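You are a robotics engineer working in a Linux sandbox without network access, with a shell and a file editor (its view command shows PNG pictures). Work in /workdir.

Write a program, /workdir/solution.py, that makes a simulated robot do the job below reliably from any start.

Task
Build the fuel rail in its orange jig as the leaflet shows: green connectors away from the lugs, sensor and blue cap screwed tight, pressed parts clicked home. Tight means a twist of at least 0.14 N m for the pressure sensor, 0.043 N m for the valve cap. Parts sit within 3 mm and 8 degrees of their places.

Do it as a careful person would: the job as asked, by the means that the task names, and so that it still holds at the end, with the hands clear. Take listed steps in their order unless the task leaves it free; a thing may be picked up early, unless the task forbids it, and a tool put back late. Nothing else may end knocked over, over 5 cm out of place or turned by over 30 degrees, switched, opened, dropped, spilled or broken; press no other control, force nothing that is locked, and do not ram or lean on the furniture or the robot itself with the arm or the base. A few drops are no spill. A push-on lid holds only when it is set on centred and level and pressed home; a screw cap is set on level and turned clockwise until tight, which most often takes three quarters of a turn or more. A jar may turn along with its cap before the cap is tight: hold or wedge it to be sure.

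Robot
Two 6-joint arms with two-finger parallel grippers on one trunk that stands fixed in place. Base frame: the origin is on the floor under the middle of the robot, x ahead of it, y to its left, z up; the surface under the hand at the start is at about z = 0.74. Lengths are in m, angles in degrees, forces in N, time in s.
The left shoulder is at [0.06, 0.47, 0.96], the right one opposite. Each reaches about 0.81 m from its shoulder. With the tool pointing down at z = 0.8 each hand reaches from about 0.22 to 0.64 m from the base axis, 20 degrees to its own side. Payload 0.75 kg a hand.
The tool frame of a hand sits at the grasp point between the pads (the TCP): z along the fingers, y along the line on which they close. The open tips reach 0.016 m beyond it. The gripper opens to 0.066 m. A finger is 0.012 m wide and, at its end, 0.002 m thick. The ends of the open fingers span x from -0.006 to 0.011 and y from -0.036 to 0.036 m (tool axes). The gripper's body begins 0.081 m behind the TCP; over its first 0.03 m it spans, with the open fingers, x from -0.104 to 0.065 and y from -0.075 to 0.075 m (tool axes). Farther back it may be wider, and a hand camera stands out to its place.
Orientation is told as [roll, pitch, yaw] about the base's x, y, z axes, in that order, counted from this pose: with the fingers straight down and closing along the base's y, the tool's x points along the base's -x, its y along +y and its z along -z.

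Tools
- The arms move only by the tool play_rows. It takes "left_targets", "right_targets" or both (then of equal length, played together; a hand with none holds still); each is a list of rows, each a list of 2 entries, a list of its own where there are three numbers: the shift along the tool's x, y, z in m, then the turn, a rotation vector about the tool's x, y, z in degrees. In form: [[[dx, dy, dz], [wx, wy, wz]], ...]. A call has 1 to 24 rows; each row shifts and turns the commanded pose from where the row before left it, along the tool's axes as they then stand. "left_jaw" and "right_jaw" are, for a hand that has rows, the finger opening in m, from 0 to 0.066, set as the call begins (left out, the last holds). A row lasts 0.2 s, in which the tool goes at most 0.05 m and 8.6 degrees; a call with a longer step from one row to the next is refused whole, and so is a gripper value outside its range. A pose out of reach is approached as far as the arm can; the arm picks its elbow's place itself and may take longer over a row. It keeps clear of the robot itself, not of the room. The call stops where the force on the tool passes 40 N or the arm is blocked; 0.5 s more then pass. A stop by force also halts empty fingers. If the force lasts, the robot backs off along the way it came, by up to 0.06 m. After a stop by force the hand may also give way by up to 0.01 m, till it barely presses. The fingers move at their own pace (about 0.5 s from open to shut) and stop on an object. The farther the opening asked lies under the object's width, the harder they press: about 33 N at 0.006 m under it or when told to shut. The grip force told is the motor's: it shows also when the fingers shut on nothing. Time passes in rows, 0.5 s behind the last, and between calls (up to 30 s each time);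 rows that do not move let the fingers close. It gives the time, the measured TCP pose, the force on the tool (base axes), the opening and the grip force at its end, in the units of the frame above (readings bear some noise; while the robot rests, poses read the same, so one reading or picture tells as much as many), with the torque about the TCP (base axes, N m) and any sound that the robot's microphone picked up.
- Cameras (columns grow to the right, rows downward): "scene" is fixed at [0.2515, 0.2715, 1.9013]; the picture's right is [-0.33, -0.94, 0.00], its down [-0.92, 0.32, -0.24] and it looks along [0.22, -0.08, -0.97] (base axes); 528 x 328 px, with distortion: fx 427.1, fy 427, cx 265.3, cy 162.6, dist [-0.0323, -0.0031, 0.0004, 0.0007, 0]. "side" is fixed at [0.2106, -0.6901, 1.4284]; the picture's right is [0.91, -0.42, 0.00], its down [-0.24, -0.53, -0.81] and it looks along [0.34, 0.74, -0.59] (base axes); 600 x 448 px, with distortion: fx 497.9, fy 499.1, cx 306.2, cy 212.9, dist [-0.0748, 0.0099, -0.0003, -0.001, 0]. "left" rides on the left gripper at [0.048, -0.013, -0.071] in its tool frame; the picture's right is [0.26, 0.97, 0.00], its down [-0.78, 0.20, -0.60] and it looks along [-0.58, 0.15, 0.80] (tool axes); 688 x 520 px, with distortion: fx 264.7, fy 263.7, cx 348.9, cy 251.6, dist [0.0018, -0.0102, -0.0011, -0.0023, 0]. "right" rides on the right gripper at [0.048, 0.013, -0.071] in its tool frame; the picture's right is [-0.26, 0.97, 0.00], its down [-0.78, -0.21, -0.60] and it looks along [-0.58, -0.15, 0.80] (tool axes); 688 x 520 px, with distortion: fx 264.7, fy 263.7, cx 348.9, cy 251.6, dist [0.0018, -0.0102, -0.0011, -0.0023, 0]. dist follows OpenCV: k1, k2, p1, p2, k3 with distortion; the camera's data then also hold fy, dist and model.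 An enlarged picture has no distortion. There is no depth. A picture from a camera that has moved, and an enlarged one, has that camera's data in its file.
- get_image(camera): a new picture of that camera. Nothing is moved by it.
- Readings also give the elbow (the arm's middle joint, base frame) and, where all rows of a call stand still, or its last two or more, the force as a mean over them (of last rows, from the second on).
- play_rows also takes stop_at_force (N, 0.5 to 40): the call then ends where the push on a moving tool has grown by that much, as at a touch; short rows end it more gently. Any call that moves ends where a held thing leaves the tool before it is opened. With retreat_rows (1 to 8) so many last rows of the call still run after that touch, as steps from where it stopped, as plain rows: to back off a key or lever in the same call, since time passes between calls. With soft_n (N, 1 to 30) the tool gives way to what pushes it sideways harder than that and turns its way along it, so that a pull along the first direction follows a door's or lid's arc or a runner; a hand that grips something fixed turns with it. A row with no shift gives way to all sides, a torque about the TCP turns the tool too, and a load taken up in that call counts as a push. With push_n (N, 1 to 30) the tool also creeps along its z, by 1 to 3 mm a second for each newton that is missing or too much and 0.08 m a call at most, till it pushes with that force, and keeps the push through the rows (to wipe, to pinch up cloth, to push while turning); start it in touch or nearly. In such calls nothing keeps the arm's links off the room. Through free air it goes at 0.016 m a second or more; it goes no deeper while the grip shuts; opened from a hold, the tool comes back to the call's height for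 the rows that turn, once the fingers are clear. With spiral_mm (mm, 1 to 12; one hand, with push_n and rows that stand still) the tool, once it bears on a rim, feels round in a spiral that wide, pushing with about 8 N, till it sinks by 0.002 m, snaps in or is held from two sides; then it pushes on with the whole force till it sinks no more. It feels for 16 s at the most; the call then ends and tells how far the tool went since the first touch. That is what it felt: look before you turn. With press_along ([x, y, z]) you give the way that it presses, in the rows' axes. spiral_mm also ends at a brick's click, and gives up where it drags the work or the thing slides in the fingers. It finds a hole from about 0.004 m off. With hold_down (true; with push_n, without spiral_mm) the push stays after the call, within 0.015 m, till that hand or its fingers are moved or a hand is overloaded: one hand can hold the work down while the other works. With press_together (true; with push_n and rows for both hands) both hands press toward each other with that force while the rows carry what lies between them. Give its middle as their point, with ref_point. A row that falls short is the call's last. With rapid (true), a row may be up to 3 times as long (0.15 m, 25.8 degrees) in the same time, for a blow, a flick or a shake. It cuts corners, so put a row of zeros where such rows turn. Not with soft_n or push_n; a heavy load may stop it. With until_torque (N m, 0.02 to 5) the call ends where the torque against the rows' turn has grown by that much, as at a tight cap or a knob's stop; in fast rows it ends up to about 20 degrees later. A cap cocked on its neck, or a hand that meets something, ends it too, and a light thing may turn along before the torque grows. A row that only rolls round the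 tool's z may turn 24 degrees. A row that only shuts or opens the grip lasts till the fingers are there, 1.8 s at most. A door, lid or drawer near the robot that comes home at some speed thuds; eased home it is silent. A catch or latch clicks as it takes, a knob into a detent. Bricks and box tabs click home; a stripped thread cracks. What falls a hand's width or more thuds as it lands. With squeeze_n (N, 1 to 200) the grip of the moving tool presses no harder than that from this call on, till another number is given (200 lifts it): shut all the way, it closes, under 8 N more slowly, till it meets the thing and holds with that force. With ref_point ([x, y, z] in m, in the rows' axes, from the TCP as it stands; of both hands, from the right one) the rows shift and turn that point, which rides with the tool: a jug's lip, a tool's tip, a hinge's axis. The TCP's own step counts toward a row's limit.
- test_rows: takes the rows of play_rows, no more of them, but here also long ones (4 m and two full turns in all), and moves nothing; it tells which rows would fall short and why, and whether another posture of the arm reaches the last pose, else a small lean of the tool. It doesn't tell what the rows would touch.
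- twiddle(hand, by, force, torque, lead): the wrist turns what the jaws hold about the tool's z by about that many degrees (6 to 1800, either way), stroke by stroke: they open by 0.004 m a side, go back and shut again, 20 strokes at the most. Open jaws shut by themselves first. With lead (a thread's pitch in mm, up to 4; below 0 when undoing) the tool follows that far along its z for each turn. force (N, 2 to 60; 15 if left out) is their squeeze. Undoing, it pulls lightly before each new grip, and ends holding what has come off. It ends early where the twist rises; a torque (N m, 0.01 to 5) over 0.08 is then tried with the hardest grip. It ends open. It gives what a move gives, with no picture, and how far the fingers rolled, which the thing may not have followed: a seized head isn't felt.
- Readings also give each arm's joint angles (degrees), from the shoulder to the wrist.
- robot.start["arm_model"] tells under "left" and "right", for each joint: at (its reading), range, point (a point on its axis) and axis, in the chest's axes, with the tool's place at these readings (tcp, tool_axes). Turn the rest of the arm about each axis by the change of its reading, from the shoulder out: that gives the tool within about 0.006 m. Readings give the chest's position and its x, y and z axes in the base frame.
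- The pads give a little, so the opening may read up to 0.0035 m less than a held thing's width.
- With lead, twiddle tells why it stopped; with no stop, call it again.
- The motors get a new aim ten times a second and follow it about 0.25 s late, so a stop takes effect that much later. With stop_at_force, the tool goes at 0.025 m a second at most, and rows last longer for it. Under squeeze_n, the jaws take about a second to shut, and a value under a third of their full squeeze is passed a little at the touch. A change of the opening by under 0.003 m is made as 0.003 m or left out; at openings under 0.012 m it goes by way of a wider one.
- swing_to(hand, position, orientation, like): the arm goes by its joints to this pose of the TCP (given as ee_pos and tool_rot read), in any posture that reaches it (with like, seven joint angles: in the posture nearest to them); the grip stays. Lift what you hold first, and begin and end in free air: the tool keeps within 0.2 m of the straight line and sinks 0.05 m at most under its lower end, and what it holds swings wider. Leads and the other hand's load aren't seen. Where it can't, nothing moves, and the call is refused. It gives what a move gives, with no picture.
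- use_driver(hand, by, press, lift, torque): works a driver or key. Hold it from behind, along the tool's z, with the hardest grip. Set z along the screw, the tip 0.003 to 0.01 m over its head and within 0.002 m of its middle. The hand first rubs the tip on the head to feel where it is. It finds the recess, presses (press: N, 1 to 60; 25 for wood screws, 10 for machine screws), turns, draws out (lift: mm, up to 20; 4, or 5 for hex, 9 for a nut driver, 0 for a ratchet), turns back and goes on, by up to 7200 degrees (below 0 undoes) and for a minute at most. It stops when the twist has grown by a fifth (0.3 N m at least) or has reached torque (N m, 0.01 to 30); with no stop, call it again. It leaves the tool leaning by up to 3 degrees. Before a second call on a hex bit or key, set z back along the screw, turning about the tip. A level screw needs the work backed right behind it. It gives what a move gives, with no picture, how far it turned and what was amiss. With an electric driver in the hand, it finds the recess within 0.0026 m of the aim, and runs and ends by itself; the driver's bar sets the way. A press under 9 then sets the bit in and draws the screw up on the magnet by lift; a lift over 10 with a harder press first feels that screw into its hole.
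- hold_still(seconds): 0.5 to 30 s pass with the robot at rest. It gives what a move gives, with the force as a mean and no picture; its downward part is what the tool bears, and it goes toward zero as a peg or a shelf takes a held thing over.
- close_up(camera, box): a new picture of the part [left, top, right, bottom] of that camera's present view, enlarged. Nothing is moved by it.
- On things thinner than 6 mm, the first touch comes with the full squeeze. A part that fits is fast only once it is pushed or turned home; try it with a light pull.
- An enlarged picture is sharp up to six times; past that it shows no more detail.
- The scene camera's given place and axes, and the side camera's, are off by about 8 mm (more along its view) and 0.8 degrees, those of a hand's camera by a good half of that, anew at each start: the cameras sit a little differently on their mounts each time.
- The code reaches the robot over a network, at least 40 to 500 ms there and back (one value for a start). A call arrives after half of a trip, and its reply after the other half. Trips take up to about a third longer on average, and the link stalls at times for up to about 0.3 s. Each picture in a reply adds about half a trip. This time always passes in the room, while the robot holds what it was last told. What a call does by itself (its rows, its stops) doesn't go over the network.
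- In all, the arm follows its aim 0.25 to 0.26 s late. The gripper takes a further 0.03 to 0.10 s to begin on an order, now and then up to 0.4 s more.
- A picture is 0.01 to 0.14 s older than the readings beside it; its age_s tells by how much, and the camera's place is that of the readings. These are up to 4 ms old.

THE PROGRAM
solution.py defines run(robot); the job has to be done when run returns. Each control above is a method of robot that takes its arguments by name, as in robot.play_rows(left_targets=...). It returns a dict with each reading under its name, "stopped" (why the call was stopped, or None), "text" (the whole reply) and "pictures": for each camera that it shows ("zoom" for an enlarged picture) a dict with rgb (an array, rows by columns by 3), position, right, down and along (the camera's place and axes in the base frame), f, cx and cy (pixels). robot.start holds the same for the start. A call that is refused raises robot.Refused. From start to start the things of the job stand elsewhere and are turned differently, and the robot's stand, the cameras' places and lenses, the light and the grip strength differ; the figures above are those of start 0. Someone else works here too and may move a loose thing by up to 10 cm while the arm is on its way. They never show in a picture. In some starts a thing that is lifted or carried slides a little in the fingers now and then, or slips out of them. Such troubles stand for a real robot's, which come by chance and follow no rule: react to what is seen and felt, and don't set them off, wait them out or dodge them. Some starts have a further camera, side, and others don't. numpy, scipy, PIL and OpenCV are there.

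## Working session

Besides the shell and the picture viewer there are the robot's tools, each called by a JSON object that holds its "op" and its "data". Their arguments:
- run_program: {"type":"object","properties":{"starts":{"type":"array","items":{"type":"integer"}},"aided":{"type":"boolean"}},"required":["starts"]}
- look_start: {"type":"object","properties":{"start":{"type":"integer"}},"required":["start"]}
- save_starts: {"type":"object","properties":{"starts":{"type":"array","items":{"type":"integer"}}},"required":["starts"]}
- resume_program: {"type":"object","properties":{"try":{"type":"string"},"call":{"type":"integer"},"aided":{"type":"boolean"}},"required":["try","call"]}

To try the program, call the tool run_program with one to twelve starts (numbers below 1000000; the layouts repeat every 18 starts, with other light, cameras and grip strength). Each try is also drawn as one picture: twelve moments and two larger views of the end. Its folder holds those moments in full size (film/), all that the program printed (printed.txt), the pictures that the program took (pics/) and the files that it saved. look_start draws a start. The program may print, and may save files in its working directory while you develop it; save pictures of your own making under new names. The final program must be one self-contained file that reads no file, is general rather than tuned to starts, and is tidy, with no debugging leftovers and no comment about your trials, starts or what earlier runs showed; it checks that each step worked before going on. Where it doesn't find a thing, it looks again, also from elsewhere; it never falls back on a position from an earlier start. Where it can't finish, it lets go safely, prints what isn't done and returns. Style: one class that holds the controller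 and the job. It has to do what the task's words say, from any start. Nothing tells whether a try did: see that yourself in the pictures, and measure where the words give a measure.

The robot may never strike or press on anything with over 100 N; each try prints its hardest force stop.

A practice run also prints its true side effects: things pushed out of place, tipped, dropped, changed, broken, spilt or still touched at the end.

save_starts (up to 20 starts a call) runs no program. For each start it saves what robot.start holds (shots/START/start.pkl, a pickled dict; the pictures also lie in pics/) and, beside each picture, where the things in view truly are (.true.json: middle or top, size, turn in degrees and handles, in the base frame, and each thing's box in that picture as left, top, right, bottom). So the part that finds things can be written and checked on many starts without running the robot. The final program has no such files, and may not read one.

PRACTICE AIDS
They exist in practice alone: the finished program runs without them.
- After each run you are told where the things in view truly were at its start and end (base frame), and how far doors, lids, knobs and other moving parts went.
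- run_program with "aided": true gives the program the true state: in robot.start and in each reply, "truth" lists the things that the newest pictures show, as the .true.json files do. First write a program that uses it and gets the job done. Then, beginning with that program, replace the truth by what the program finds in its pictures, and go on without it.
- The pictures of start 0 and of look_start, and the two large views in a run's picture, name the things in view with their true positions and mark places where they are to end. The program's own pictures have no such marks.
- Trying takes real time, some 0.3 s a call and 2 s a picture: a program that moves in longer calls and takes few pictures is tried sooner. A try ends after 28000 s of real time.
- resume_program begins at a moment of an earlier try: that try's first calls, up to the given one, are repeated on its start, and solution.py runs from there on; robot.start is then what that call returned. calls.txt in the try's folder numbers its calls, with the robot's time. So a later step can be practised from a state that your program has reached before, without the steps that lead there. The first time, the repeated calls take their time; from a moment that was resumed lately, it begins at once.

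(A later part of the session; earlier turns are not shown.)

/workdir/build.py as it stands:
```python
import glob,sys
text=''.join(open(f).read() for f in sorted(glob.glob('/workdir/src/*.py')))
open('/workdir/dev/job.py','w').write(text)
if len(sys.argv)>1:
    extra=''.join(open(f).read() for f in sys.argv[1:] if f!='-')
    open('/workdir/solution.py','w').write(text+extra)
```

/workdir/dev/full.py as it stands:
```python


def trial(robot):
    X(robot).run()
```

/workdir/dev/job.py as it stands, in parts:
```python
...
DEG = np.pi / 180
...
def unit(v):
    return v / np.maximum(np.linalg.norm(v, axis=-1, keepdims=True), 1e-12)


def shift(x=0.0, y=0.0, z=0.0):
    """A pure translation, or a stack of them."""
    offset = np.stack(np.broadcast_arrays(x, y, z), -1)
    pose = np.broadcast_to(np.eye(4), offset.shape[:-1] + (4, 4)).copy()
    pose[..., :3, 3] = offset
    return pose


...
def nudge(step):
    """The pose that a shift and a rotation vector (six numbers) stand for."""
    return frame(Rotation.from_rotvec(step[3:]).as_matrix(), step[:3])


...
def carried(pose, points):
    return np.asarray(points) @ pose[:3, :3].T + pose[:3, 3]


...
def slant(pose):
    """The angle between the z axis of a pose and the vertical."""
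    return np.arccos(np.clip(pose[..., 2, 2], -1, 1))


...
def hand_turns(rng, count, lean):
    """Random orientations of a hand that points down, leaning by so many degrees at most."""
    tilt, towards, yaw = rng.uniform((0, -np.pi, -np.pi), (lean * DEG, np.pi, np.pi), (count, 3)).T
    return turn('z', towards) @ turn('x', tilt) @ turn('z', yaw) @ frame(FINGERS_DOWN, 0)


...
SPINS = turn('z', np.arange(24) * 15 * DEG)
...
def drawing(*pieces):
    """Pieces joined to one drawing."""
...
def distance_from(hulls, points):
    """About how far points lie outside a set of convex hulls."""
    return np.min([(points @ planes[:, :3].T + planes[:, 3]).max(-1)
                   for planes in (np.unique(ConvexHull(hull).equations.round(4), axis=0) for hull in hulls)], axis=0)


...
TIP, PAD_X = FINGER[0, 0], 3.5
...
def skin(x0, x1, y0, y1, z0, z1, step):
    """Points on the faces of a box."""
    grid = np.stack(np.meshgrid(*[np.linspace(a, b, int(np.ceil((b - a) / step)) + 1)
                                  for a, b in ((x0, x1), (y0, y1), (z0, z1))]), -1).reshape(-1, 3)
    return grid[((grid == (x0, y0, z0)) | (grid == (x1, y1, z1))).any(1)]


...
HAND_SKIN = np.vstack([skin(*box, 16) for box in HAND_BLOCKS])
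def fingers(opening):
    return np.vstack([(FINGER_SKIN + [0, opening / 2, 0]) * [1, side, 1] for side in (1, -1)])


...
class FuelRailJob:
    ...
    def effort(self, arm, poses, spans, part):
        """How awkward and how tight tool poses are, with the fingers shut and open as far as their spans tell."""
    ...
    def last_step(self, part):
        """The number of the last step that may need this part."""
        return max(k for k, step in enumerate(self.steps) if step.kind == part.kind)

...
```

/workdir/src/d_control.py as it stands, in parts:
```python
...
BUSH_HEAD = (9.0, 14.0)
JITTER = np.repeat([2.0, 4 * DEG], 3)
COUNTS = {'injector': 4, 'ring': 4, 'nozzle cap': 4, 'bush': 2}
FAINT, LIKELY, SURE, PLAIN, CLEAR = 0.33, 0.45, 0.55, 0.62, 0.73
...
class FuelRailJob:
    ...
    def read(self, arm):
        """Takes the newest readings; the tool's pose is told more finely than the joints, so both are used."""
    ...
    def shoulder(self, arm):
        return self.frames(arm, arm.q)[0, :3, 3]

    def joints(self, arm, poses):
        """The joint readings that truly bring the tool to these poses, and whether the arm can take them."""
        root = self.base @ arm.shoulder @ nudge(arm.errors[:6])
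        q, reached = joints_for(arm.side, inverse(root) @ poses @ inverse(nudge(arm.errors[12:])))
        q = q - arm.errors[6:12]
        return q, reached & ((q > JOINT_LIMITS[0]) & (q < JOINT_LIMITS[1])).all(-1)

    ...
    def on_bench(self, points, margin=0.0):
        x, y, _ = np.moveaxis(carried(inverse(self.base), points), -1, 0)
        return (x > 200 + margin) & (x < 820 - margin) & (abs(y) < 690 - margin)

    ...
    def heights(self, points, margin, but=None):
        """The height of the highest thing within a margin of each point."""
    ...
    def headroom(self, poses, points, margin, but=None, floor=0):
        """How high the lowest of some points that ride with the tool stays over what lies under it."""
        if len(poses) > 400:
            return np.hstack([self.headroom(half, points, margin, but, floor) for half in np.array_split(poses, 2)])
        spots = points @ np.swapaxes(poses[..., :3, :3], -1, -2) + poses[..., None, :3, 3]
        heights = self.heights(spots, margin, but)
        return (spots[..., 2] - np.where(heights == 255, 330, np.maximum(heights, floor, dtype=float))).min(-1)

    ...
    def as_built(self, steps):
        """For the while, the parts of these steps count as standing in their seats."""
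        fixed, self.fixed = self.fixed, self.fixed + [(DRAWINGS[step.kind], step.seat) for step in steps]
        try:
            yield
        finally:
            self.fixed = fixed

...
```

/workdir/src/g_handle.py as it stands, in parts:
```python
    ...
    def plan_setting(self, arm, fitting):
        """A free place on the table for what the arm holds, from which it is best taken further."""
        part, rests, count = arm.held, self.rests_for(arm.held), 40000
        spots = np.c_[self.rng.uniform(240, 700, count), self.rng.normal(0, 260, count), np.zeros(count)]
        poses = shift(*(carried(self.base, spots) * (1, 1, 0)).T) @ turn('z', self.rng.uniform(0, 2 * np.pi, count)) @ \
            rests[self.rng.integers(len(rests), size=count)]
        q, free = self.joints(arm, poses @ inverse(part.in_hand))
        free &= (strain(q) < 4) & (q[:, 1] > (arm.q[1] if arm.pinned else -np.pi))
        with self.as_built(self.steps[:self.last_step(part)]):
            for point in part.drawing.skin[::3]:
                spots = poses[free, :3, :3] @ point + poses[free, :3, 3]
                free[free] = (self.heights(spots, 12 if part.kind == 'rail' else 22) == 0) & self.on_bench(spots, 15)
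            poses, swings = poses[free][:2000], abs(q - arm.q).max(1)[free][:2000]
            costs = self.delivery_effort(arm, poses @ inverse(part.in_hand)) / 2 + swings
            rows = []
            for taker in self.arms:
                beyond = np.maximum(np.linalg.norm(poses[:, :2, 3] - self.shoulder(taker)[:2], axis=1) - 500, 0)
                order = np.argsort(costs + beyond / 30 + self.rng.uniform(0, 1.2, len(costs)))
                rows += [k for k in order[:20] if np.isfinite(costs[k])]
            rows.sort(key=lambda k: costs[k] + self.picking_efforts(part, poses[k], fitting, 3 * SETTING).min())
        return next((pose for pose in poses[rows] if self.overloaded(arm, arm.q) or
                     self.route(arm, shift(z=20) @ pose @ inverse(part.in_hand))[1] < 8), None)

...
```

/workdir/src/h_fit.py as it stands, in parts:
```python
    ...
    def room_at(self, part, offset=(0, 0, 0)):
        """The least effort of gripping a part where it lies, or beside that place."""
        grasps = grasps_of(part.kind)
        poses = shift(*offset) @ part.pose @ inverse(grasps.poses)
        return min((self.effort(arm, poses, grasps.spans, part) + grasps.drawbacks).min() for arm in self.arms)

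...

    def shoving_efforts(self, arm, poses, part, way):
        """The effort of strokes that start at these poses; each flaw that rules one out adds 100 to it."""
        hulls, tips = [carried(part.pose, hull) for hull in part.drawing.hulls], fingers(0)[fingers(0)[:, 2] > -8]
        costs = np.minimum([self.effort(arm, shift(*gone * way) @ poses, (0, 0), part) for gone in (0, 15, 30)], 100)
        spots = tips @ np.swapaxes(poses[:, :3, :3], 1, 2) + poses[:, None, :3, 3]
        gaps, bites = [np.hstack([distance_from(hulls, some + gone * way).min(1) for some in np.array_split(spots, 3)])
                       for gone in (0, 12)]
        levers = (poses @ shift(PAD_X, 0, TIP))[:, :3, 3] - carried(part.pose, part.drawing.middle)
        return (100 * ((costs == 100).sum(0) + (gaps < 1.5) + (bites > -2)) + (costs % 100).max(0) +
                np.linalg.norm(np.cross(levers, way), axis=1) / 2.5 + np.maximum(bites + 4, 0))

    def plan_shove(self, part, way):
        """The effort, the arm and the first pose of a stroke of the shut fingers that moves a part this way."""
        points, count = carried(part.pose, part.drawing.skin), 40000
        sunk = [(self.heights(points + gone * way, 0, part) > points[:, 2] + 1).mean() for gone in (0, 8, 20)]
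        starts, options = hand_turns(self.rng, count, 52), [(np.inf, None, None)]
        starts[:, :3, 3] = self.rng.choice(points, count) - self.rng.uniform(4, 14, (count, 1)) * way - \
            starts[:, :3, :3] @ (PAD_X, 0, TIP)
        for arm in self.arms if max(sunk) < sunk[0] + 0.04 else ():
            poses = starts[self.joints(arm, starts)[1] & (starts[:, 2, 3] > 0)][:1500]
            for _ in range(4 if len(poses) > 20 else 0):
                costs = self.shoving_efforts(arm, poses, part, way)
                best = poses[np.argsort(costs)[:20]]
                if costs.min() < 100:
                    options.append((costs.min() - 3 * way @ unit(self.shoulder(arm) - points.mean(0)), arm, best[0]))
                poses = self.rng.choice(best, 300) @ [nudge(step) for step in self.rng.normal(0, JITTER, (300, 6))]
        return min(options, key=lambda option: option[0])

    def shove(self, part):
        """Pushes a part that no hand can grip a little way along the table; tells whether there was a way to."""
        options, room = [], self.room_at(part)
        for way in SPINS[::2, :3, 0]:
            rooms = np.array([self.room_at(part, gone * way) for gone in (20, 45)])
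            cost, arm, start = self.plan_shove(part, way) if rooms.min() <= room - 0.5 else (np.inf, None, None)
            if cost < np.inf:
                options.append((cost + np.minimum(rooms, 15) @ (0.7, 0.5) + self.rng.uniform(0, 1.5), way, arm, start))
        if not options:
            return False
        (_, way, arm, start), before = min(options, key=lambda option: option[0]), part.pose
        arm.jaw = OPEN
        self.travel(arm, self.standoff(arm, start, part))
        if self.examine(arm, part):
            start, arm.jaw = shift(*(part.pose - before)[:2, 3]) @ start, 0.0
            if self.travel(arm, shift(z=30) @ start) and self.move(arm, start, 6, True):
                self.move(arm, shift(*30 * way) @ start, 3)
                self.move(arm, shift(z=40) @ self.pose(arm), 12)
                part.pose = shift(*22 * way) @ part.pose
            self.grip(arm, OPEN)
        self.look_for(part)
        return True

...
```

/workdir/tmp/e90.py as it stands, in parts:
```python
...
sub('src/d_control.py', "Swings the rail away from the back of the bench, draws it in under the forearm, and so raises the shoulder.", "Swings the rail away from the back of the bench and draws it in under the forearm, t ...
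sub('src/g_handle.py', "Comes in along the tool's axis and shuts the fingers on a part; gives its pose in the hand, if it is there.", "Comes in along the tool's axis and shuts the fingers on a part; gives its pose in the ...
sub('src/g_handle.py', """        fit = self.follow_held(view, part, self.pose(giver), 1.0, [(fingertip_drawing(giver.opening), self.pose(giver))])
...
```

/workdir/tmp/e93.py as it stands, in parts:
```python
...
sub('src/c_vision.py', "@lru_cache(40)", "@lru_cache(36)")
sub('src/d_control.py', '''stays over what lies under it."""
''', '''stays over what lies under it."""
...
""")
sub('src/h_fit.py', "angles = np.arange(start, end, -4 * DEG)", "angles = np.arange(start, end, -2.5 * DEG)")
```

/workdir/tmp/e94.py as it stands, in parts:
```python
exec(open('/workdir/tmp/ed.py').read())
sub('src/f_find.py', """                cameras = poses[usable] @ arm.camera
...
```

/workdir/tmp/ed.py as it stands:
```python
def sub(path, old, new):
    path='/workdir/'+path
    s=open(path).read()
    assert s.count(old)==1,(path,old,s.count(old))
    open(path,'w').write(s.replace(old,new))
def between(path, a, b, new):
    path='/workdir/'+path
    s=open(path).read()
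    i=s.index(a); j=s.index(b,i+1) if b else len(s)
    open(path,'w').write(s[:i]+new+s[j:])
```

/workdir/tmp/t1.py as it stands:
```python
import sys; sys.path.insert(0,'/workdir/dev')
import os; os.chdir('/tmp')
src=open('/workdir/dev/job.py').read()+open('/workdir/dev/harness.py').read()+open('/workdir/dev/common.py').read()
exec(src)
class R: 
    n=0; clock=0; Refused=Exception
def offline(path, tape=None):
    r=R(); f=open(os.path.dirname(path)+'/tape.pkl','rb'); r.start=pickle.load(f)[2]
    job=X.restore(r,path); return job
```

```bash
cd /workdir; python3 - <<'E'
exec(open('/workdir/tmp/ed.py').read())
between('src/h_fit.py',"    def shoving_efforts(self, arm, poses, part, way):","    def shove(self, part):",'''    def shoving_efforts(self, arm, poses, part, way):
        """The effort of strokes that start at these poses, and how far each of them is from being possible."""
        hulls, tips = [carried(part.pose, hull) for hull in part.drawing.hulls], fingers(0)[fingers(0)[:, 2] > -8]
        stages = [shift(*gone * way) @ poses for gone in (0, STROKE / 2, STROKE)]
        costs = np.array([self.effort(arm, stage, (0, 0), part) for stage in stages])
        gaps, bites = [np.hstack([distance_from(hulls, tips @ np.swapaxes(some[:, :3, :3], 1, 2) + some[:, None, :3, 3])
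                                  .min(1) for some in np.array_split(stage, 3)]) for stage in stages[:2]]
        faults = 20 * np.isinf(costs).sum(0) + 8 * np.maximum([1.5 - gaps, bites + 2], 0).sum(0)
        for stage in stages:
            faults += 30 * ~self.joints(arm, stage)[1] + np.maximum(2 - self.headroom(stage, HAND_SKIN, 6, part), 0)
        levers = (poses @ shift(PAD_X, 0, TIP))[:, :3, 3] - carried(part.pose, part.drawing.middle)
        return costs.max(0) + np.linalg.norm(np.cross(levers, way), axis=1) / 2.5 + np.maximum(bites + 4, 0), faults

    def plan_shove(self, part, way):
        """The effort, the arm and the first pose of a stroke of the shut fingers that moves a part this way."""
        points, count = carried(part.pose, part.drawing.skin), 40000
        sunk = [(self.heights(points + gone * way, 0, part) > points[:, 2] + 1).mean() for gone in (0, 8, 20)]
        starts, options = hand_turns(self.rng, count, 52), [(np.inf, None, None)]
        starts[:, :3, 3] = self.rng.choice(points, count) - self.rng.uniform(4, 14, (count, 1)) * way - \\
            starts[:, :3, :3] @ (PAD_X, 0, TIP)
        for arm in self.arms if max(sunk) < sunk[0] + 0.04 else ():
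            poses, inward = starts, way @ unit(self.shoulder(arm) - points.mean(0))
            for _ in range(10):
                poses = poses[self.joints(arm, poses)[1] & (slant(poses) > 128 * DEG) & (poses[:, 2, 3] > 0)][:1500]
                if len(poses) < 20:
                    break
                costs, faults = self.shoving_efforts(arm, poses, part, way)
                options += [(costs[k] - 3 * inward, arm, poses[k]) for k in np.flatnonzero(faults == 0)]
                if np.sum(faults == 0) > 10:
                    break
                best = poses[np.argsort(faults)[:20]]
                poses = np.vstack([best, self.rng.choice(best, 300) @ list(map(nudge, self.rng.normal(0, JITTER, (300, 6))))])
        return min(options, key=lambda option: option[0])

''')
sub('src/h_fit.py',"""                poses = np.vstack([best, self.rng.choice(best, 300) @ list(map(nudge, self.rng.normal(0, JITTER, (300, 6))))])
""","""                poses = np.vstack([best, [pose @ nudge(self.rng.normal(0, JITTER)) for pose in best.repeat(15, 0)]])
""")
sub('src/h_fit.py',"shift(*30 * way) @ start","shift(*STROKE * way) @ start")
sub('src/h_fit.py',"shift(*22 * way) @ part.pose","shift(*(STROKE - 8) * way) @ part.pose")
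sub('src/d_control.py',"JITTER = np.repeat([2.0, 4 * DEG], 3)\n","STROKE, JITTER = 24.0, np.repeat([2.0, 4 * DEG], 3)\n")
E
python3 build.py; cat > tmp/y135.py <<'E'
exec(open('/workdir/tmp/t1.py').read())
import time
job=offline('/workdir/runs/060_start135/state0351.pkl')
part=[p for p in job.parts if p.kind=='damper'][0]
for way in SPINS[[0,2,4,22]*2,:3,0]:
    t=time.time()
    c,arm,st=job.plan_shove(part,way)
    print(way.round(1),round(c,1),arm and arm.name, st is not None and ((st@shift(PAD_X,0,TIP))[:3,3].round(),round(180-slant(st)/DEG)),[round(float(job.room_at(part,g*way)),1) for g in (20,45)],round(time.time()-t,1))
E
python3 tmp/y135.py
```

```text
[1. 0. 0.] 15.0 left (array([ 99., 111.,  28.]), 50) [inf, 3.1] 6.6
[0.9 0.5 0. ] 19.2 right (array([ 96., 107.,  30.]), 49) [4.7, 4.8] 7.0
[0.5 0.9 0. ] inf None False [9.7, 10.0] 7.6
[ 0.9 -0.5  0. ] 16.0 left (array([103., 118.,  29.]), 47) [10.8, 4.2] 5.3
[1. 0. 0.] 16.8 left (array([102., 112.,  32.]), 50) [inf, 3.1] 5.3
[0.9 0.5 0. ] 12.7 right (array([101., 104.,  30.]), 46) [4.7, 4.8] 7.1
[0.5 0.9 0. ] inf None False [9.7, 10.0] 8.8
[ 0.9 -0.5  0. ] 13.5 left (array([ 98., 117.,  25.]), 50) [10.8, 4.2] 5.7
```

```bash
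cd /workdir; python3 - <<'E'
exec(open('/workdir/tmp/ed.py').read())
sub('src/g_handle.py',"""        with self.as_built(self.steps[:self.last_step(part)]):
            for point in part.drawing.skin[::3]:
""","""        gap, verge = (12, 15) if part.kind == 'rail' else (22, 70)
        with self.as_built(self.steps[:self.last_step(part)]):
            for point in part.drawing.skin[::3]:
""")
sub('src/g_handle.py',"(self.heights(spots, 12 if part.kind == 'rail' else 22) == 0) & self.on_bench(spots, 15)","(self.heights(spots, gap) == 0) & self.on_bench(spots, verge)")
E
python3 build.py; awk 'length>120{print FILENAME": "FNR}' src/*.py; (python3 tmp/bench.py 2 5 > tmp/b1.txt 2>&1 &  python3 tmp/sim.py 3 > tmp/s1.txt 2>&1; wait); tail -5 tmp/b1.txt; tail -5 tmp/s1.txt
```

```text
2 87s rss 258 missing [] odd [] {'injector': [0.57, 0.61, 0.61, 0.56]}
5 63s rss 331 missing [] odd [] {'injector': [0.64, 0.61, 0.56, 0.52, 0.44]}
3 OK 155s grips 36 rail 1 asides 1 ['limit travel [ 26.  55.  32.  46. 126.  76.]'] ['r [56, 55, 56, 8, 42, -11](10.58)->[54, 55, 58, -2, 108, 161] load 9.06 roll 12 max 12 n44', 'r [54, 55, 58, -2, 108, 161](9.06)->[53, 28, 95, -17, 82, 148] load 7.12 roll 0 max 12 n13', 'seat r [36, 30, 106, 20, 17, -24] 7.91'] 
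```

```bash
cd /workdir; rm -rf src_bak11; cp -r src src_bak11; python3 build.py dev/harness.py dev/common.py dev/full.py; wc -l solution.py; df -h /workdir | tail -1; free -m | head -2
```

```text
2653 solution.py
/dev/vda        252G   20G   62G  24% /
               total        used        free      shared  buff/cache   available
Mem:            3984         375        3295          13         572        3608
```

{"op": "run_program", "data": {"starts": [145,146,147,148,149,150,151,152,153,154,155,156]}}

```text
start 145: the program ran to its end; ended at 2031 s after 1007 calls; force stops 0; side effects: none; picture: runs/061_start145/film.png
truly, at the start (base frame, m): fuel rail middle [0.61, -0.099, 0.769], turned -85.0 degrees; cushion ring middle [0.706, 0.337, 0.745], turned 21.0 degrees; nozzle cap middle [0.316, 0.298, 0.749], turned 48.0 degrees; cushion ring middle [0.346, 0.007, 0.745], turned -109.0 degrees; nozzle cap middle [0.442, 0.09, 0.749], turned 139.0 degrees; cushion ring middle [0.473, 0.275, 0.745], turned -174.0 degrees; nozzle cap middle [0.379, 0.223, 0.749], turned -84.0 degrees; cushion ring middle [0.601, 0.365, 0.745], turned -126.0 degrees; nozzle cap middle [0.578, 0.132, 0.749], turned 121.0 degrees; fuel injector middle [0.669, 0.139, 0.748], turned 49.0 degrees; fuel injector middle [0.652, 0.227, 0.751], turned 93.0 degrees; fuel injector middle [0.463, 0.396, 0.748], turned 53.0 degrees; fuel injector middle [0.615, 0.357, 0.756], turned -25.0 degrees; pressure sensor middle [0.456, -0.051, 0.755], turned 135.0 degrees; pulse damper middle [0.386, -0.077, 0.756], turned 119.0 degrees; mounting bush middle [0.468, -0.105, 0.757], turned -45.0 degrees
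truly, at the end (base frame, m): fuel rail middle [0.518, -0.1, 0.795], turned -90.0 degrees; cushion ring middle [0.504, -0.24, 0.847], turned -63.0 degrees; nozzle cap middle [0.505, -0.053, 0.861], turned -41.0 degrees; cushion ring middle [0.505, -0.053, 0.847], turned -135.0 degrees; nozzle cap middle [0.504, -0.239, 0.861], turned 98.0 degrees; cushion ring middle [0.505, -0.146, 0.847], turned 62.0 degrees; nozzle cap middle [0.505, -0.147, 0.861], turned 156.0 degrees; cushion ring middle [0.505, 0.04, 0.847], turned -178.0 degrees; nozzle cap middle [0.505, 0.04, 0.861], turned 106.0 degrees; fuel injector middle [0.495, -0.146, 0.826], turned -90.0 degrees; fuel injector middle [0.495, -0.24, 0.826], turned -90.0 degrees; fuel injector middle [0.495, 0.04, 0.826], turned -91.0 degrees; fuel injector middle [0.495, -0.053, 0.826], turned -91.0 degrees; pressure sensor middle [0.505, -0.1, 0.808], turned 75.0 degrees; pulse damper middle [0.505, -0.193, 0.801], turned 103.0 degrees; mounting bush middle [0.531, -0.007, 0.779], turned -53.0 degrees
The fuel rail is built.

start 146: the program ran to its end; ended at 2076 s after 993 calls; force stops 0; side effects: none; picture: runs/061_start146/film.png
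truly, at the start (base frame, m): fuel rail middle [0.322, -0.128, 0.769], turned 83.0 degrees; cushion ring middle [0.51, 0.439, 0.745], turned 75.0 degrees; nozzle cap middle [0.483, 0.305, 0.749], turned 152.0 degrees; cushion ring middle [0.376, 0.104, 0.745], turned 160.0 degrees; nozzle cap middle [0.544, 0.284, 0.749], turned 179.0 degrees; cushion ring middle [0.568, 0.39, 0.745], turned 162.0 degrees; nozzle cap middle [0.396, 0.183, 0.749], turned 133.0 degrees; cushion ring middle [0.647, 0.279, 0.745], turned -80.0 degrees; nozzle cap middle [0.616, 0.357, 0.749], turned 0.0 degrees; fuel injector middle [0.477, -0.069, 0.756], turned -174.0 degrees; fuel injector middle [0.46, 0.432, 0.748], turned -29.0 degrees; fuel injector middle [0.32, 0.215, 0.748], turned -167.0 degrees; fuel injector middle [0.521, 0.069, 0.754], turned -6.0 degrees; pressure sensor middle [0.512, -0.226, 0.76], turned 141.0 degrees; pulse damper middle [0.707, -0.382, 0.756], turned 86.0 degrees; mounting bush middle [0.462, 0.002, 0.757], turned -146.0 degrees
truly, at the end (base frame, m): fuel rail middle [0.468, -0.051, 0.795], turned -90.0 degrees; cushion ring middle [0.456, 0.089, 0.847], turned 87.0 degrees; nozzle cap middle [0.454, -0.097, 0.861], turned 91.0 degrees; cushion ring middle [0.455, -0.097, 0.847], turned 107.0 degrees; nozzle cap middle [0.455, -0.19, 0.861], turned 134.0 degrees; cushion ring middle [0.455, -0.004, 0.847], turned 135.0 degrees; nozzle cap middle [0.455, 0.089, 0.861], turned 178.0 degrees; cushion ring middle [0.455, -0.19, 0.847], turned -154.0 degrees; nozzle cap middle [0.455, -0.004, 0.861], turned -30.0 degrees; fuel injector middle [0.446, 0.089, 0.826], turned -90.0 degrees; fuel injector middle [0.445, -0.004, 0.826], turned -90.0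 degrees; fuel injector middle [0.445, -0.097, 0.826], turned -90.0 degrees; fuel injector middle [0.445, -0.19, 0.826], turned -90.0 degrees; pressure sensor middle [0.455, -0.051, 0.808], turned -120.0 degrees; pulse damper middle [0.455, -0.144, 0.801], turned 96.0 degrees; mounting bush middle [0.481, -0.144, 0.779], turned 13.0 degrees
The fuel rail is built.

start 147: the program ran to its end; ended at 2053 s after 1007 calls; force stops 0; side effects: none; picture: runs/061_start147/film.png
truly, at the start (base frame, m): fuel rail middle [0.6, -0.099, 0.769], turned -94.0 degrees; cushion ring middle [0.288, 0.002, 0.745], turned -7.0 degrees; nozzle cap middle [0.495, 0.335, 0.749], turned 33.0 degrees; cushion ring middle [0.606, 0.286, 0.745], turned 96.0 degrees; nozzle cap middle [0.672, 0.248, 0.749], turned -31.0 degrees; cushion ring middle [0.339, 0.253, 0.745], turned 99.0 degrees; nozzle cap middle [0.273, 0.199, 0.749], turned 138.0 degrees; cushion ring middle [0.515, 0.184, 0.745], turned 116.0 degrees; nozzle cap middle [0.428, 0.228, 0.749], turned 83.0 degrees; fuel injector middle [0.648, 0.18, 0.752], turned 78.0 degrees; fuel injector middle [0.437, -0.097, 0.756], turned -75.0 degrees; fuel injector middle [0.433, 0.084, 0.751], turned 7.0 degrees; fuel injector middle [0.719, 0.274, 0.748], turned 103.0 degrees; pressure sensor middle [0.513, -0.614, 0.752], turned 62.0 degrees; pulse damper middle [0.358, -0.392, 0.756], turned -144.0 degrees; mounting bush middle [0.553, -0.268, 0.749], turned 151.0 degrees
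truly, at the end (base frame, m): fuel rail middle [0.468, -0.15, 0.795], turned -90.0 degrees; cushion ring middle [0.455, -0.01, 0.847], turned -27.0 degrees; nozzle cap middle [0.454, -0.01, 0.861], turned 33.0 degrees; cushion ring middle [0.455, -0.289, 0.847], turned 17.0 degrees; nozzle cap middle [0.454, -0.29, 0.861], turned -106.0 degrees; cushion ring middle [0.455, -0.104, 0.847], turned 76.0 degrees; nozzle cap middle [0.455, -0.103, 0.861], turned 64.0 degrees; cushion ring middle [0.455, -0.197, 0.847], turned 43.0 degrees; nozzle cap middle [0.455, -0.197, 0.861], turned 39.0 degrees; fuel injector middle [0.445, -0.103, 0.826], turned -90.0 degrees; fuel injector middle [0.445, -0.01, 0.826], turned -90.0 degrees; fuel injector middle [0.445, -0.196, 0.826], turned -90.0 degrees; fuel injector middle [0.445, -0.289, 0.826], turned -90.0 degrees; pressure sensor middle [0.455, -0.15, 0.808], turned -37.0 degrees; pulse damper middle [0.455, -0.243, 0.801], turned -144.0 degrees; mounting bush middle [0.481, -0.243, 0.779], turned -16.0 degrees
The fuel rail is built.

start 148: the program ran to its end; ended at 2294 s after 1042 calls; force stops 0; side effects: none; picture: runs/061_start148/film.png
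truly, at the start (base frame, m): fuel rail middle [0.588, -0.15, 0.769], turned -90.0 degrees; cushion ring middle [0.614, 0.252, 0.745], turned -27.0 degrees; nozzle cap middle [0.392, 0.042, 0.749], turned -83.0 degrees; cushion ring middle [0.442, 0.302, 0.745], turned -33.0 degrees; nozzle cap middle [0.53, 0.056, 0.749], turned -133.0 degrees; cushion ring middle [0.534, -0.204, 0.745], turned 10.0 degrees; nozzle cap middle [0.341, -0.085, 0.749], turned 35.0 degrees; cushion ring middle [0.68, 0.161, 0.745], turned 154.0 degrees; nozzle cap middle [0.278, 0.077, 0.749], turned 150.0 degrees; fuel injector middle [0.442, 0.06, 0.759], turned 87.0 degrees; fuel injector middle [0.689, 0.31, 0.748], turned -67.0 degrees; fuel injector middle [0.511, 0.279, 0.748], turned 56.0 degrees; fuel injector middle [0.675, 0.135, 0.748], turned 25.0 degrees; pressure sensor middle [0.491, -0.322, 0.76], turned -10.0 degrees; pulse damper middle [0.66, -0.423, 0.756], turned 160.0 degrees; mounting bush middle [0.448, -0.55, 0.749], turned 71.0 degrees
truly, at the end (base frame, m): fuel rail middle [0.468, -0.151, 0.795], turned -90.0 degrees; cushion ring middle [0.455, -0.197, 0.847], turned -102.0 degrees; nozzle cap middle [0.454, -0.197, 0.861], turned -86.0 degrees; cushion ring middle [0.455, -0.104, 0.847], turned -104.0 degrees; nozzle cap middle [0.455, -0.29, 0.861], turned 153.0 degrees; cushion ring middle [0.455, -0.011, 0.847], turned -84.0 degrees; nozzle cap middle [0.454, -0.012, 0.861], turned 19.0 degrees; cushion ring middle [0.455, -0.29, 0.847], turned 99.0 degrees; nozzle cap middle [0.455, -0.104, 0.861], turned 150.0 degrees; fuel injector middle [0.445, -0.104, 0.826], turned -90.0 degrees; fuel injector middle [0.445, -0.29, 0.826], turned -90.0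 degrees; fuel injector middle [0.445, -0.011, 0.826], turned -90.0 degrees; fuel injector middle [0.445, -0.197, 0.826], turned -89.0 degrees; pressure sensor middle [0.455, -0.151, 0.808], turned 94.0 degrees; pulse damper middle [0.455, -0.244, 0.801], turned -170.0 degrees; mounting bush middle [0.481, -0.058, 0.779], turned 100.0 degrees
The fuel rail is built.

start 149: the program ran to its end; ended at 2225 s after 1009 calls; force stops 0; side effects: none; picture: runs/061_start149/film.png
truly, at the start (base frame, m): fuel rail middle [0.66, 0.145, 0.769], turned -89.0 degrees; cushion ring middle [0.346, 0.194, 0.745], turned 117.0 degrees; nozzle cap middle [0.36, 0.453, 0.749], turned 93.0 degrees; cushion ring middle [0.284, 0.483, 0.745], turned 124.0 degrees; nozzle cap middle [0.427, 0.256, 0.749], turned -19.0 degrees; cushion ring middle [0.574, 0.038, 0.745], turned 4.0 degrees; nozzle cap middle [0.602, 0.254, 0.749], turned -172.0 degrees; cushion ring middle [0.378, 0.522, 0.745], turned 110.0 degrees; nozzle cap middle [0.525, 0.34, 0.749], turned -120.0 degrees; fuel injector middle [0.615, 0.446, 0.748], turned 127.0 degrees; fuel injector middle [0.613, 0.497, 0.748], turned -67.0 degrees; fuel injector middle [0.701, 0.545, 0.748], turned -60.0 degrees; fuel injector middle [0.699, 0.404, 0.751], turned 28.0 degrees; pressure sensor middle [0.41, 0.036, 0.752], turned -100.0 degrees; pulse damper middle [0.553, -0.059, 0.764], turned 43.0 degrees; mounting bush middle [0.421, -0.111, 0.749], turned 61.0 degrees
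truly, at the end (base frame, m): fuel rail middle [0.518, 0.1, 0.795], turned -90.0 degrees; cushion ring middle [0.505, 0.24, 0.847], turned 164.0 degrees; nozzle cap middle [0.505, 0.24, 0.861], turned 108.0 degrees; cushion ring middle [0.505, -0.039, 0.847], turned 76.0 degrees; nozzle cap middle [0.504, -0.039, 0.861], turned -51.0 degrees; cushion ring middle [0.505, 0.054, 0.847], turned -15.0 degrees; nozzle cap middle [0.505, 0.054, 0.861], turned -159.0 degrees; cushion ring middle [0.505, 0.147, 0.847], turned 117.0 degrees; nozzle cap middle [0.505, 0.147, 0.861], turned -90.0 degrees; fuel injector middle [0.495, 0.147, 0.826], turned -90.0 degrees; fuel injector middle [0.496, 0.24, 0.826], turned -90.0 degrees; fuel injector middle [0.495, 0.054, 0.826], turned -90.0 degrees; fuel injector middle [0.495, -0.039, 0.826], turned -90.0 degrees; pressure sensor middle [0.505, 0.1, 0.808], turned -180.0 degrees; pulse damper middle [0.505, 0.007, 0.801], turned 89.0 degrees; mounting bush middle [0.531, 0.007, 0.779], turned -97.0 degrees
The fuel rail is built.

start 150: the program ran to its end; ended at 1998 s after 925 calls; force stops 0; side effects: none; picture: runs/061_start150/film.png
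truly, at the start (base frame, m): fuel rail middle [0.595, -0.223, 0.769], turned -93.0 degrees; cushion ring middle [0.323, -0.197, 0.745], turned -93.0 degrees; nozzle cap middle [0.65, 0.071, 0.749], turned -86.0 degrees; cushion ring middle [0.329, 0.163, 0.745], turned -36.0 degrees; nozzle cap middle [0.699, 0.193, 0.749], turned -117.0 degrees; cushion ring middle [0.272, 0.307, 0.745], turned 96.0 degrees; nozzle cap middle [0.523, 0.081, 0.749], turned -4.0 degrees; cushion ring middle [0.296, -0.072, 0.745], turned -48.0 degrees; nozzle cap middle [0.396, 0.198, 0.749], turned 85.0 degrees; fuel injector middle [0.485, -0.099, 0.756], turned 85.0 degrees; fuel injector middle [0.334, -0.207, 0.748], turned -167.0 degrees; fuel injector middle [0.425, 0.35, 0.748], turned 74.0 degrees; fuel injector middle [0.565, 0.345, 0.748], turned 162.0 degrees; pressure sensor middle [0.462, -0.496, 0.752], turned 61.0 degrees; pulse damper middle [0.402, -0.389, 0.756], turned 166.0 degrees; mounting bush middle [0.528, -0.481, 0.749], turned -128.0 degrees
truly, at the end (base frame, m): fuel rail middle [0.468, -0.15, 0.795], turned -90.0 degrees; cushion ring middle [0.455, -0.103, 0.847], turned -118.0 degrees; nozzle cap middle [0.454, -0.29, 0.861], turned -128.0 degrees; cushion ring middle [0.455, -0.196, 0.847], turned -57.0 degrees; nozzle cap middle [0.455, -0.196, 0.861], turned 155.0 degrees; cushion ring middle [0.455, -0.289, 0.847], turned 138.0 degrees; nozzle cap middle [0.455, -0.011, 0.861], turned -4.0 degrees; cushion ring middle [0.455, -0.011, 0.847], turned -63.0 degrees; nozzle cap middle [0.455, -0.103, 0.861], turned 85.0 degrees; fuel injector middle [0.445, -0.104, 0.826], turned -90.0 degrees; fuel injector middle [0.445, -0.29, 0.826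], turned -90.0 degrees; fuel injector middle [0.445, -0.197, 0.826], turned -90.0 degrees; fuel injector middle [0.445, -0.011, 0.826], turned -89.0 degrees; pressure sensor middle [0.455, -0.15, 0.808], turned -160.0 degrees; pulse damper middle [0.455, -0.243, 0.801], turned 165.0 degrees; mounting bush middle [0.481, -0.057, 0.779], turned 100.0 degrees
The fuel rail is built.

start 151: the program ran to its end; ended at 1943 s after 927 calls; force stops 0; side effects: none; picture: runs/061_start151/film.png
truly, at the start (base frame, m): fuel rail middle [0.578, -0.081, 0.769], turned -88.0 degrees; cushion ring middle [0.283, 0.048, 0.745], turned -125.0 degrees; nozzle cap middle [0.562, 0.355, 0.749], turned 1.0 degrees; cushion ring middle [0.355, 0.14, 0.745], turned -27.0 degrees; nozzle cap middle [0.563, 0.415, 0.749], turned -169.0 degrees; cushion ring middle [0.4, 0.173, 0.745], turned 180.0 degrees; nozzle cap middle [0.741, 0.311, 0.749], turned 37.0 degrees; cushion ring middle [0.334, 0.258, 0.745], turned 73.0 degrees; nozzle cap middle [0.444, 0.185, 0.749], turned -90.0 degrees; fuel injector middle [0.443, 0.333, 0.748], turned -84.0 degrees; fuel injector middle [0.55, 0.32, 0.748], turned 59.0 degrees; fuel injector middle [0.672, 0.263, 0.748], turned 42.0 degrees; fuel injector middle [0.657, 0.347, 0.748], turned -45.0 degrees; pressure sensor middle [0.481, -0.501, 0.752], turned 38.0 degrees; pulse damper middle [0.376, -0.143, 0.756], turned 40.0 degrees; mounting bush middle [0.689, -0.294, 0.749], turned 151.0 degrees
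truly, at the end (base frame, m): fuel rail middle [0.468, -0.05, 0.795], turned -90.0 degrees; cushion ring middle [0.455, -0.004, 0.847], turned -152.0 degrees; nozzle cap middle [0.455, -0.004, 0.861], turned -15.0 degrees; cushion ring middle [0.455, -0.097, 0.847], turned -93.0 degrees; nozzle cap middle [0.455, 0.089, 0.861], turned 116.0 degrees; cushion ring middle [0.455, -0.19, 0.847], turned 153.0 degrees; nozzle cap middle [0.455, -0.19, 0.861], turned -52.0 degrees; cushion ring middle [0.455, 0.09, 0.847], turned 131.0 degrees; nozzle cap middle [0.455, -0.097, 0.861], turned -166.0 degrees; fuel injector middle [0.445, 0.089, 0.826], turned -90.0 degrees; fuel injector middle [0.445, -0.003, 0.826], turned -90.0 degrees; fuel injector middle [0.445, -0.19, 0.826], turned -90.0 degrees; fuel injector middle [0.445, -0.097, 0.826], turned -90.0 degrees; pressure sensor middle [0.455, -0.05, 0.808], turned 134.0 degrees; pulse damper middle [0.455, -0.143, 0.801], turned 165.0 degrees; mounting bush middle [0.481, -0.143, 0.779], turned -10.0 degrees
The fuel rail is built.

start 152: the program ran to its end; ended at 2073 s after 1080 calls; force stops 0; side effects: none; picture: runs/061_start152/film.png
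truly, at the start (base frame, m): fuel rail middle [0.588, 0.05, 0.769], turned -90.0 degrees; cushion ring middle [0.349, 0.344, 0.745], turned -51.0 degrees; nozzle cap middle [0.55, 0.534, 0.749], turned -102.0 degrees; cushion ring middle [0.348, 0.505, 0.745], turned -22.0 degrees; nozzle cap middle [0.531, 0.123, 0.749], turned 22.0 degrees; cushion ring middle [0.77, 0.387, 0.745], turned 81.0 degrees; nozzle cap middle [0.57, 0.389, 0.749], turned -117.0 degrees; cushion ring middle [0.71, 0.284, 0.745], turned -121.0 degrees; nozzle cap middle [0.671, 0.361, 0.749], turned 66.0 degrees; fuel injector middle [0.355, 0.25, 0.748], turned 154.0 degrees; fuel injector middle [0.515, 0.0, 0.756], turned 2.0 degrees; fuel injector middle [0.354, 0.443, 0.748], turned 3.0 degrees; fuel injector middle [0.625, 0.264, 0.748], turned -13.0 degrees; pressure sensor middle [0.329, -0.043, 0.752], turned 166.0 degrees; pulse damper middle [0.359, -0.168, 0.756], turned -88.0 degrees; mounting bush middle [0.448, -0.075, 0.757], turned -134.0 degrees
truly, at the end (base frame, m): fuel rail middle [0.468, 0.05, 0.795], turned -90.0 degrees; cushion ring middle [0.455, 0.096, 0.847], turned -120.0 degrees; nozzle cap middle [0.455, 0.19, 0.861], turned -116.0 degrees; cushion ring middle [0.454, 0.19, 0.847], turned -75.0 degrees; nozzle cap middle [0.455, -0.09, 0.861], turned -96.0 degrees; cushion ring middle [0.455, -0.09, 0.847], turned -71.0 degrees; nozzle cap middle [0.455, 0.097, 0.861], turned -176.0 degrees; cushion ring middle [0.455, 0.004, 0.847], turned -120.0 degrees; nozzle cap middle [0.455, 0.004, 0.861], turned 35.0 degrees; fuel injector middle [0.445, 0.004, 0.826], turned -90.0 degrees; fuel injector middle [0.445, 0.19, 0.826], turned -89.0 degrees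; fuel injector middle [0.445, 0.097, 0.826], turned -89.0 degrees; fuel injector middle [0.446, -0.089, 0.826], turned -89.0 degrees; pressure sensor middle [0.455, 0.05, 0.808], turned 15.0 degrees; pulse damper middle [0.455, -0.043, 0.801], turned -87.0 degrees; mounting bush middle [0.481, 0.143, 0.779], turned -137.0 degrees
The fuel rail is built.

start 153: the program ran to its end; ended at 2034 s after 1063 calls; force stops 0; side effects: none; picture: runs/061_start153/film.png
truly, at the start (base frame, m): fuel rail middle [0.628, 0.07, 0.769], turned -100.0 degrees; cushion ring middle [0.374, 0.533, 0.745], turned -67.0 degrees; nozzle cap middle [0.329, 0.337, 0.749], turned -116.0 degrees; cushion ring middle [0.758, 0.55, 0.745], turned -1.0 degrees; nozzle cap middle [0.305, 0.3, 0.749], turned 164.0 degrees; cushion ring middle [0.68, 0.597, 0.745], turned -180.0 degrees; nozzle cap middle [0.326, 0.412, 0.749], turned 170.0 degrees; cushion ring middle [0.34, 0.16, 0.745], turned 161.0 degrees; nozzle cap middle [0.413, 0.34, 0.749], turned 99.0 degrees; fuel injector middle [0.683, 0.338, 0.748], turned -60.0 degrees; fuel injector middle [0.488, 0.155, 0.756], turned 73.0 degrees; fuel injector middle [0.713, 0.477, 0.748], turned -40.0 degrees; fuel injector middle [0.296, 0.46, 0.748], turned 165.0 degrees; pressure sensor middle [0.522, -0.029, 0.76], turned 95.0 degrees; pulse damper middle [0.603, -0.147, 0.756], turned -161.0 degrees; mounting bush middle [0.708, -0.196, 0.749], turned 57.0 degrees
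truly, at the end (base frame, m): fuel rail middle [0.518, 0.1, 0.795], turned -90.0 degrees; cushion ring middle [0.505, 0.147, 0.847], turned -42.0 degrees; nozzle cap middle [0.329, 0.337, 0.749], turned -116.0 degrees; cushion ring middle [0.505, 0.054, 0.847], turned -94.0 degrees; nozzle cap middle [0.305, 0.3, 0.749], turned 164.0 degrees; cushion ring middle [0.711, 0.072, 0.745], turned 125.0 degrees; nozzle cap middle [0.326, 0.412, 0.749], turned 170.0 degrees; cushion ring middle [0.506, 0.24, 0.847], turned -164.0 degrees; nozzle cap middle [0.413, 0.34, 0.749], turned 99.0 degrees; fuel injector middle [0.495, 0.054, 0.826], turned -90.0 degrees; fuel injector middle [0.495, 0.147, 0.826], turned -90.0 degrees; fuel injector middle [0.495, -0.039, 0.826], turned -89.0 degrees; fuel injector middle [0.496, 0.24, 0.826], turned -90.0 degrees; pressure sensor middle [0.505, 0.1, 0.808], turned 150.0 degrees; pulse damper middle [0.505, 0.007, 0.801], turned -31.0 degrees; mounting bush middle [0.531, 0.007, 0.779], turned 11.0 degrees
Not done: ring, nozzle cap, nozzle cap, nozzle cap, nozzle cap.

start 154: the program ran to its end; ended at 820 s after 459 calls; force stops 1, the hardest at 40 N; side effects: none; picture: runs/061_start154/film.png
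truly, at the start (base frame, m): fuel rail middle [0.652, -0.174, 0.769], turned 91.0 degrees; cushion ring middle [0.504, 0.037, 0.745], turned -158.0 degrees; nozzle cap middle [0.623, 0.048, 0.749], turned 44.0 degrees; cushion ring middle [0.353, 0.13, 0.745], turned -41.0 degrees; nozzle cap middle [0.547, 0.052, 0.749], turned 83.0 degrees; cushion ring middle [0.488, 0.156, 0.745], turned -31.0 degrees; nozzle cap middle [0.604, 0.207, 0.749], turned 102.0 degrees; cushion ring middle [0.562, 0.175, 0.745], turned -149.0 degrees; nozzle cap middle [0.51, 0.2, 0.749], turned 151.0 degrees; fuel injector middle [0.721, 0.273, 0.748], turned 28.0 degrees; fuel injector middle [0.474, -0.139, 0.756], turned -150.0 degrees; fuel injector middle [0.406, -0.001, 0.748], turned -52.0 degrees; fuel injector middle [0.324, 0.137, 0.753], turned 123.0 degrees; pressure sensor middle [0.513, -0.329, 0.76], turned 81.0 degrees; pulse damper middle [0.52, -0.263, 0.764], turned -66.0 degrees; mounting bush middle [0.606, -0.332, 0.749], turned 97.0 degrees
truly, at the end (base frame, m): fuel rail middle [0.517, -0.197, 0.804], turned -89.0 degrees; cushion ring middle [0.504, 0.037, 0.745], turned -158.0 degrees; nozzle cap middle [0.623, 0.048, 0.749], turned 44.0 degrees; cushion ring middle [0.353, 0.13, 0.745], turned -41.0 degrees; nozzle cap middle [0.547, 0.052, 0.749], turned 83.0 degrees; cushion ring middle [0.488, 0.156, 0.745], turned -31.0 degrees; nozzle cap middle [0.604, 0.207, 0.749], turned 102.0 degrees; cushion ring middle [0.562, 0.175, 0.745], turned -149.0 degrees; nozzle cap middle [0.51, 0.2, 0.749], turned 151.0 degrees; fuel injector middle [0.721, 0.273, 0.748], turned 28.0 degrees; fuel injector middle [0.329, 0.054, 0.748], turned -145.0 degrees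; fuel injector middle [0.406, -0.001, 0.748], turned -52.0 degrees; fuel injector middle [0.324, 0.137, 0.753], turned 123.0 degrees; pressure sensor middle [0.523, -0.322, 0.76], turned 86.0 degrees; pulse damper middle [0.398, -0.145, 0.756], turned -38.0 degrees; mounting bush middle [0.606, -0.332, 0.749], turned 97.0 degrees
Not done: inlet cap, damper, valve cap, sensor, bush, bush, injector, injector, injector, injector, ring, ring, ring, ring, nozzle cap, nozzle cap, nozzle cap, nozzle cap.

start 155: the program ran to its end; ended at 1663 s after 861 calls; force stops 0; side effects: none; picture: runs/061_start155/film.png
truly, at the start (base frame, m): fuel rail middle [0.602, 0.027, 0.769], turned -84.0 degrees; cushion ring middle [0.596, 0.443, 0.745], turned -53.0 degrees; nozzle cap middle [0.482, 0.544, 0.749], turned -52.0 degrees; cushion ring middle [0.683, 0.382, 0.745], turned 48.0 degrees; nozzle cap middle [0.602, 0.292, 0.749], turned -56.0 degrees; cushion ring middle [0.35, 0.167, 0.745], turned 157.0 degrees; nozzle cap middle [0.259, 0.295, 0.749], turned -12.0 degrees; cushion ring middle [0.667, 0.46, 0.745], turned 8.0 degrees; nozzle cap middle [0.359, 0.396, 0.749], turned 179.0 degrees; fuel injector middle [0.495, 0.248, 0.756], turned 0.0 degrees; fuel injector middle [0.329, 0.287, 0.748], turned 119.0 degrees; fuel injector middle [0.446, 0.402, 0.748], turned 94.0 degrees; fuel injector middle [0.711, 0.377, 0.754], turned -10.0 degrees; pressure sensor middle [0.441, -0.191, 0.752], turned 38.0 degrees; pulse damper middle [0.633, -0.272, 0.756], turned -61.0 degrees; mounting bush middle [0.52, -0.189, 0.749], turned -1.0 degrees
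truly, at the end (base frame, m): fuel rail middle [0.468, 0.05, 0.795], turned -90.0 degrees; cushion ring middle [0.455, 0.097, 0.847], turned -86.0 degrees; nozzle cap middle [0.455, 0.189, 0.861], turned -82.0 degrees; cushion ring middle [0.455, -0.09, 0.847], turned 13.0 degrees; nozzle cap middle [0.454, 0.003, 0.861], turned -86.0 degrees; cushion ring middle [0.455, 0.19, 0.847], turned -180.0 degrees; nozzle cap middle [0.454, -0.09, 0.861], turned -72.0 degrees; cushion ring middle [0.455, 0.003, 0.847], turned -45.0 degrees; nozzle cap middle [0.455, 0.097, 0.861], turned -153.0 degrees; fuel injector middle [0.445, 0.004, 0.826], turned -91.0 degrees; fuel injector middle [0.445, 0.189, 0.826], turned -90.0 degrees; fuel injector middle [0.445, 0.096, 0.826], turned -90.0 degrees; fuel injector middle [0.445, -0.089, 0.826], turned -90.0 degrees; pressure sensor middle [0.455, 0.05, 0.808], turned -59.0 degrees; pulse damper middle [0.455, -0.043, 0.801], turned -16.0 degrees; mounting bush middle [0.481, 0.143, 0.779], turned 1.0 degrees
The fuel rail is built.

start 156: the program ran to its end; ended at 2233 s after 1059 calls; force stops 0; side effects: none; picture: runs/061_start156/film.png
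truly, at the start (base frame, m): fuel rail middle [0.604, -0.041, 0.769], turned -89.0 degrees; cushion ring middle [0.587, 0.258, 0.745], turned 170.0 degrees; nozzle cap middle [0.452, 0.23, 0.749], turned -80.0 degrees; cushion ring middle [0.69, 0.294, 0.745], turned 36.0 degrees; nozzle cap middle [0.553, 0.092, 0.749], turned -19.0 degrees; cushion ring middle [0.403, 0.02, 0.745], turned 127.0 degrees; nozzle cap middle [0.651, 0.192, 0.749], turned -110.0 degrees; cushion ring middle [0.257, 0.033, 0.745], turned -80.0 degrees; nozzle cap middle [0.321, 0.355, 0.749], turned 42.0 degrees; fuel injector middle [0.454, 0.31, 0.748], turned -120.0 degrees; fuel injector middle [0.377, 0.211, 0.749], turned 146.0 degrees; fuel injector middle [0.538, 0.046, 0.748], turned 169.0 degrees; fuel injector middle [0.46, 0.127, 0.753], turned 80.0 degrees; pressure sensor middle [0.498, -0.134, 0.76], turned 26.0 degrees; pulse damper middle [0.418, -0.461, 0.756], turned -67.0 degrees; mounting bush middle [0.588, -0.446, 0.749], turned 79.0 degrees
truly, at the end (base frame, m): fuel rail middle [0.468, -0.101, 0.795], turned -90.0 degrees; cushion ring middle [0.455, 0.038, 0.847], turned 133.0 degrees; nozzle cap middle [0.454, 0.039, 0.861], turned -34.0 degrees; cushion ring middle [0.455, -0.147, 0.847], turned -43.0 degrees; nozzle cap middle [0.455, -0.147, 0.861], turned -49.0 degrees; cushion ring middle [0.455, -0.24, 0.847], turned 54.0 degrees; nozzle cap middle [0.455, -0.24, 0.861], turned -169.0 degrees; cushion ring middle [0.455, -0.054, 0.847], turned -147.0 degrees; nozzle cap middle [0.455, -0.054, 0.861], turned 12.0 degrees; fuel injector middle [0.445, 0.039, 0.826], turned -89.0 degrees; fuel injector middle [0.445, -0.054, 0.826], turned -90.0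 degrees; fuel injector middle [0.445, -0.24, 0.826], turned -90.0 degrees; fuel injector middle [0.445, -0.147, 0.826], turned -90.0 degrees; pressure sensor middle [0.455, -0.101, 0.808], turned 120.0 degrees; pulse damper middle [0.455, -0.194, 0.801], turned -67.0 degrees; mounting bush middle [0.481, -0.194, 0.779], turned -156.0 degrees
The fuel rail is built.
```

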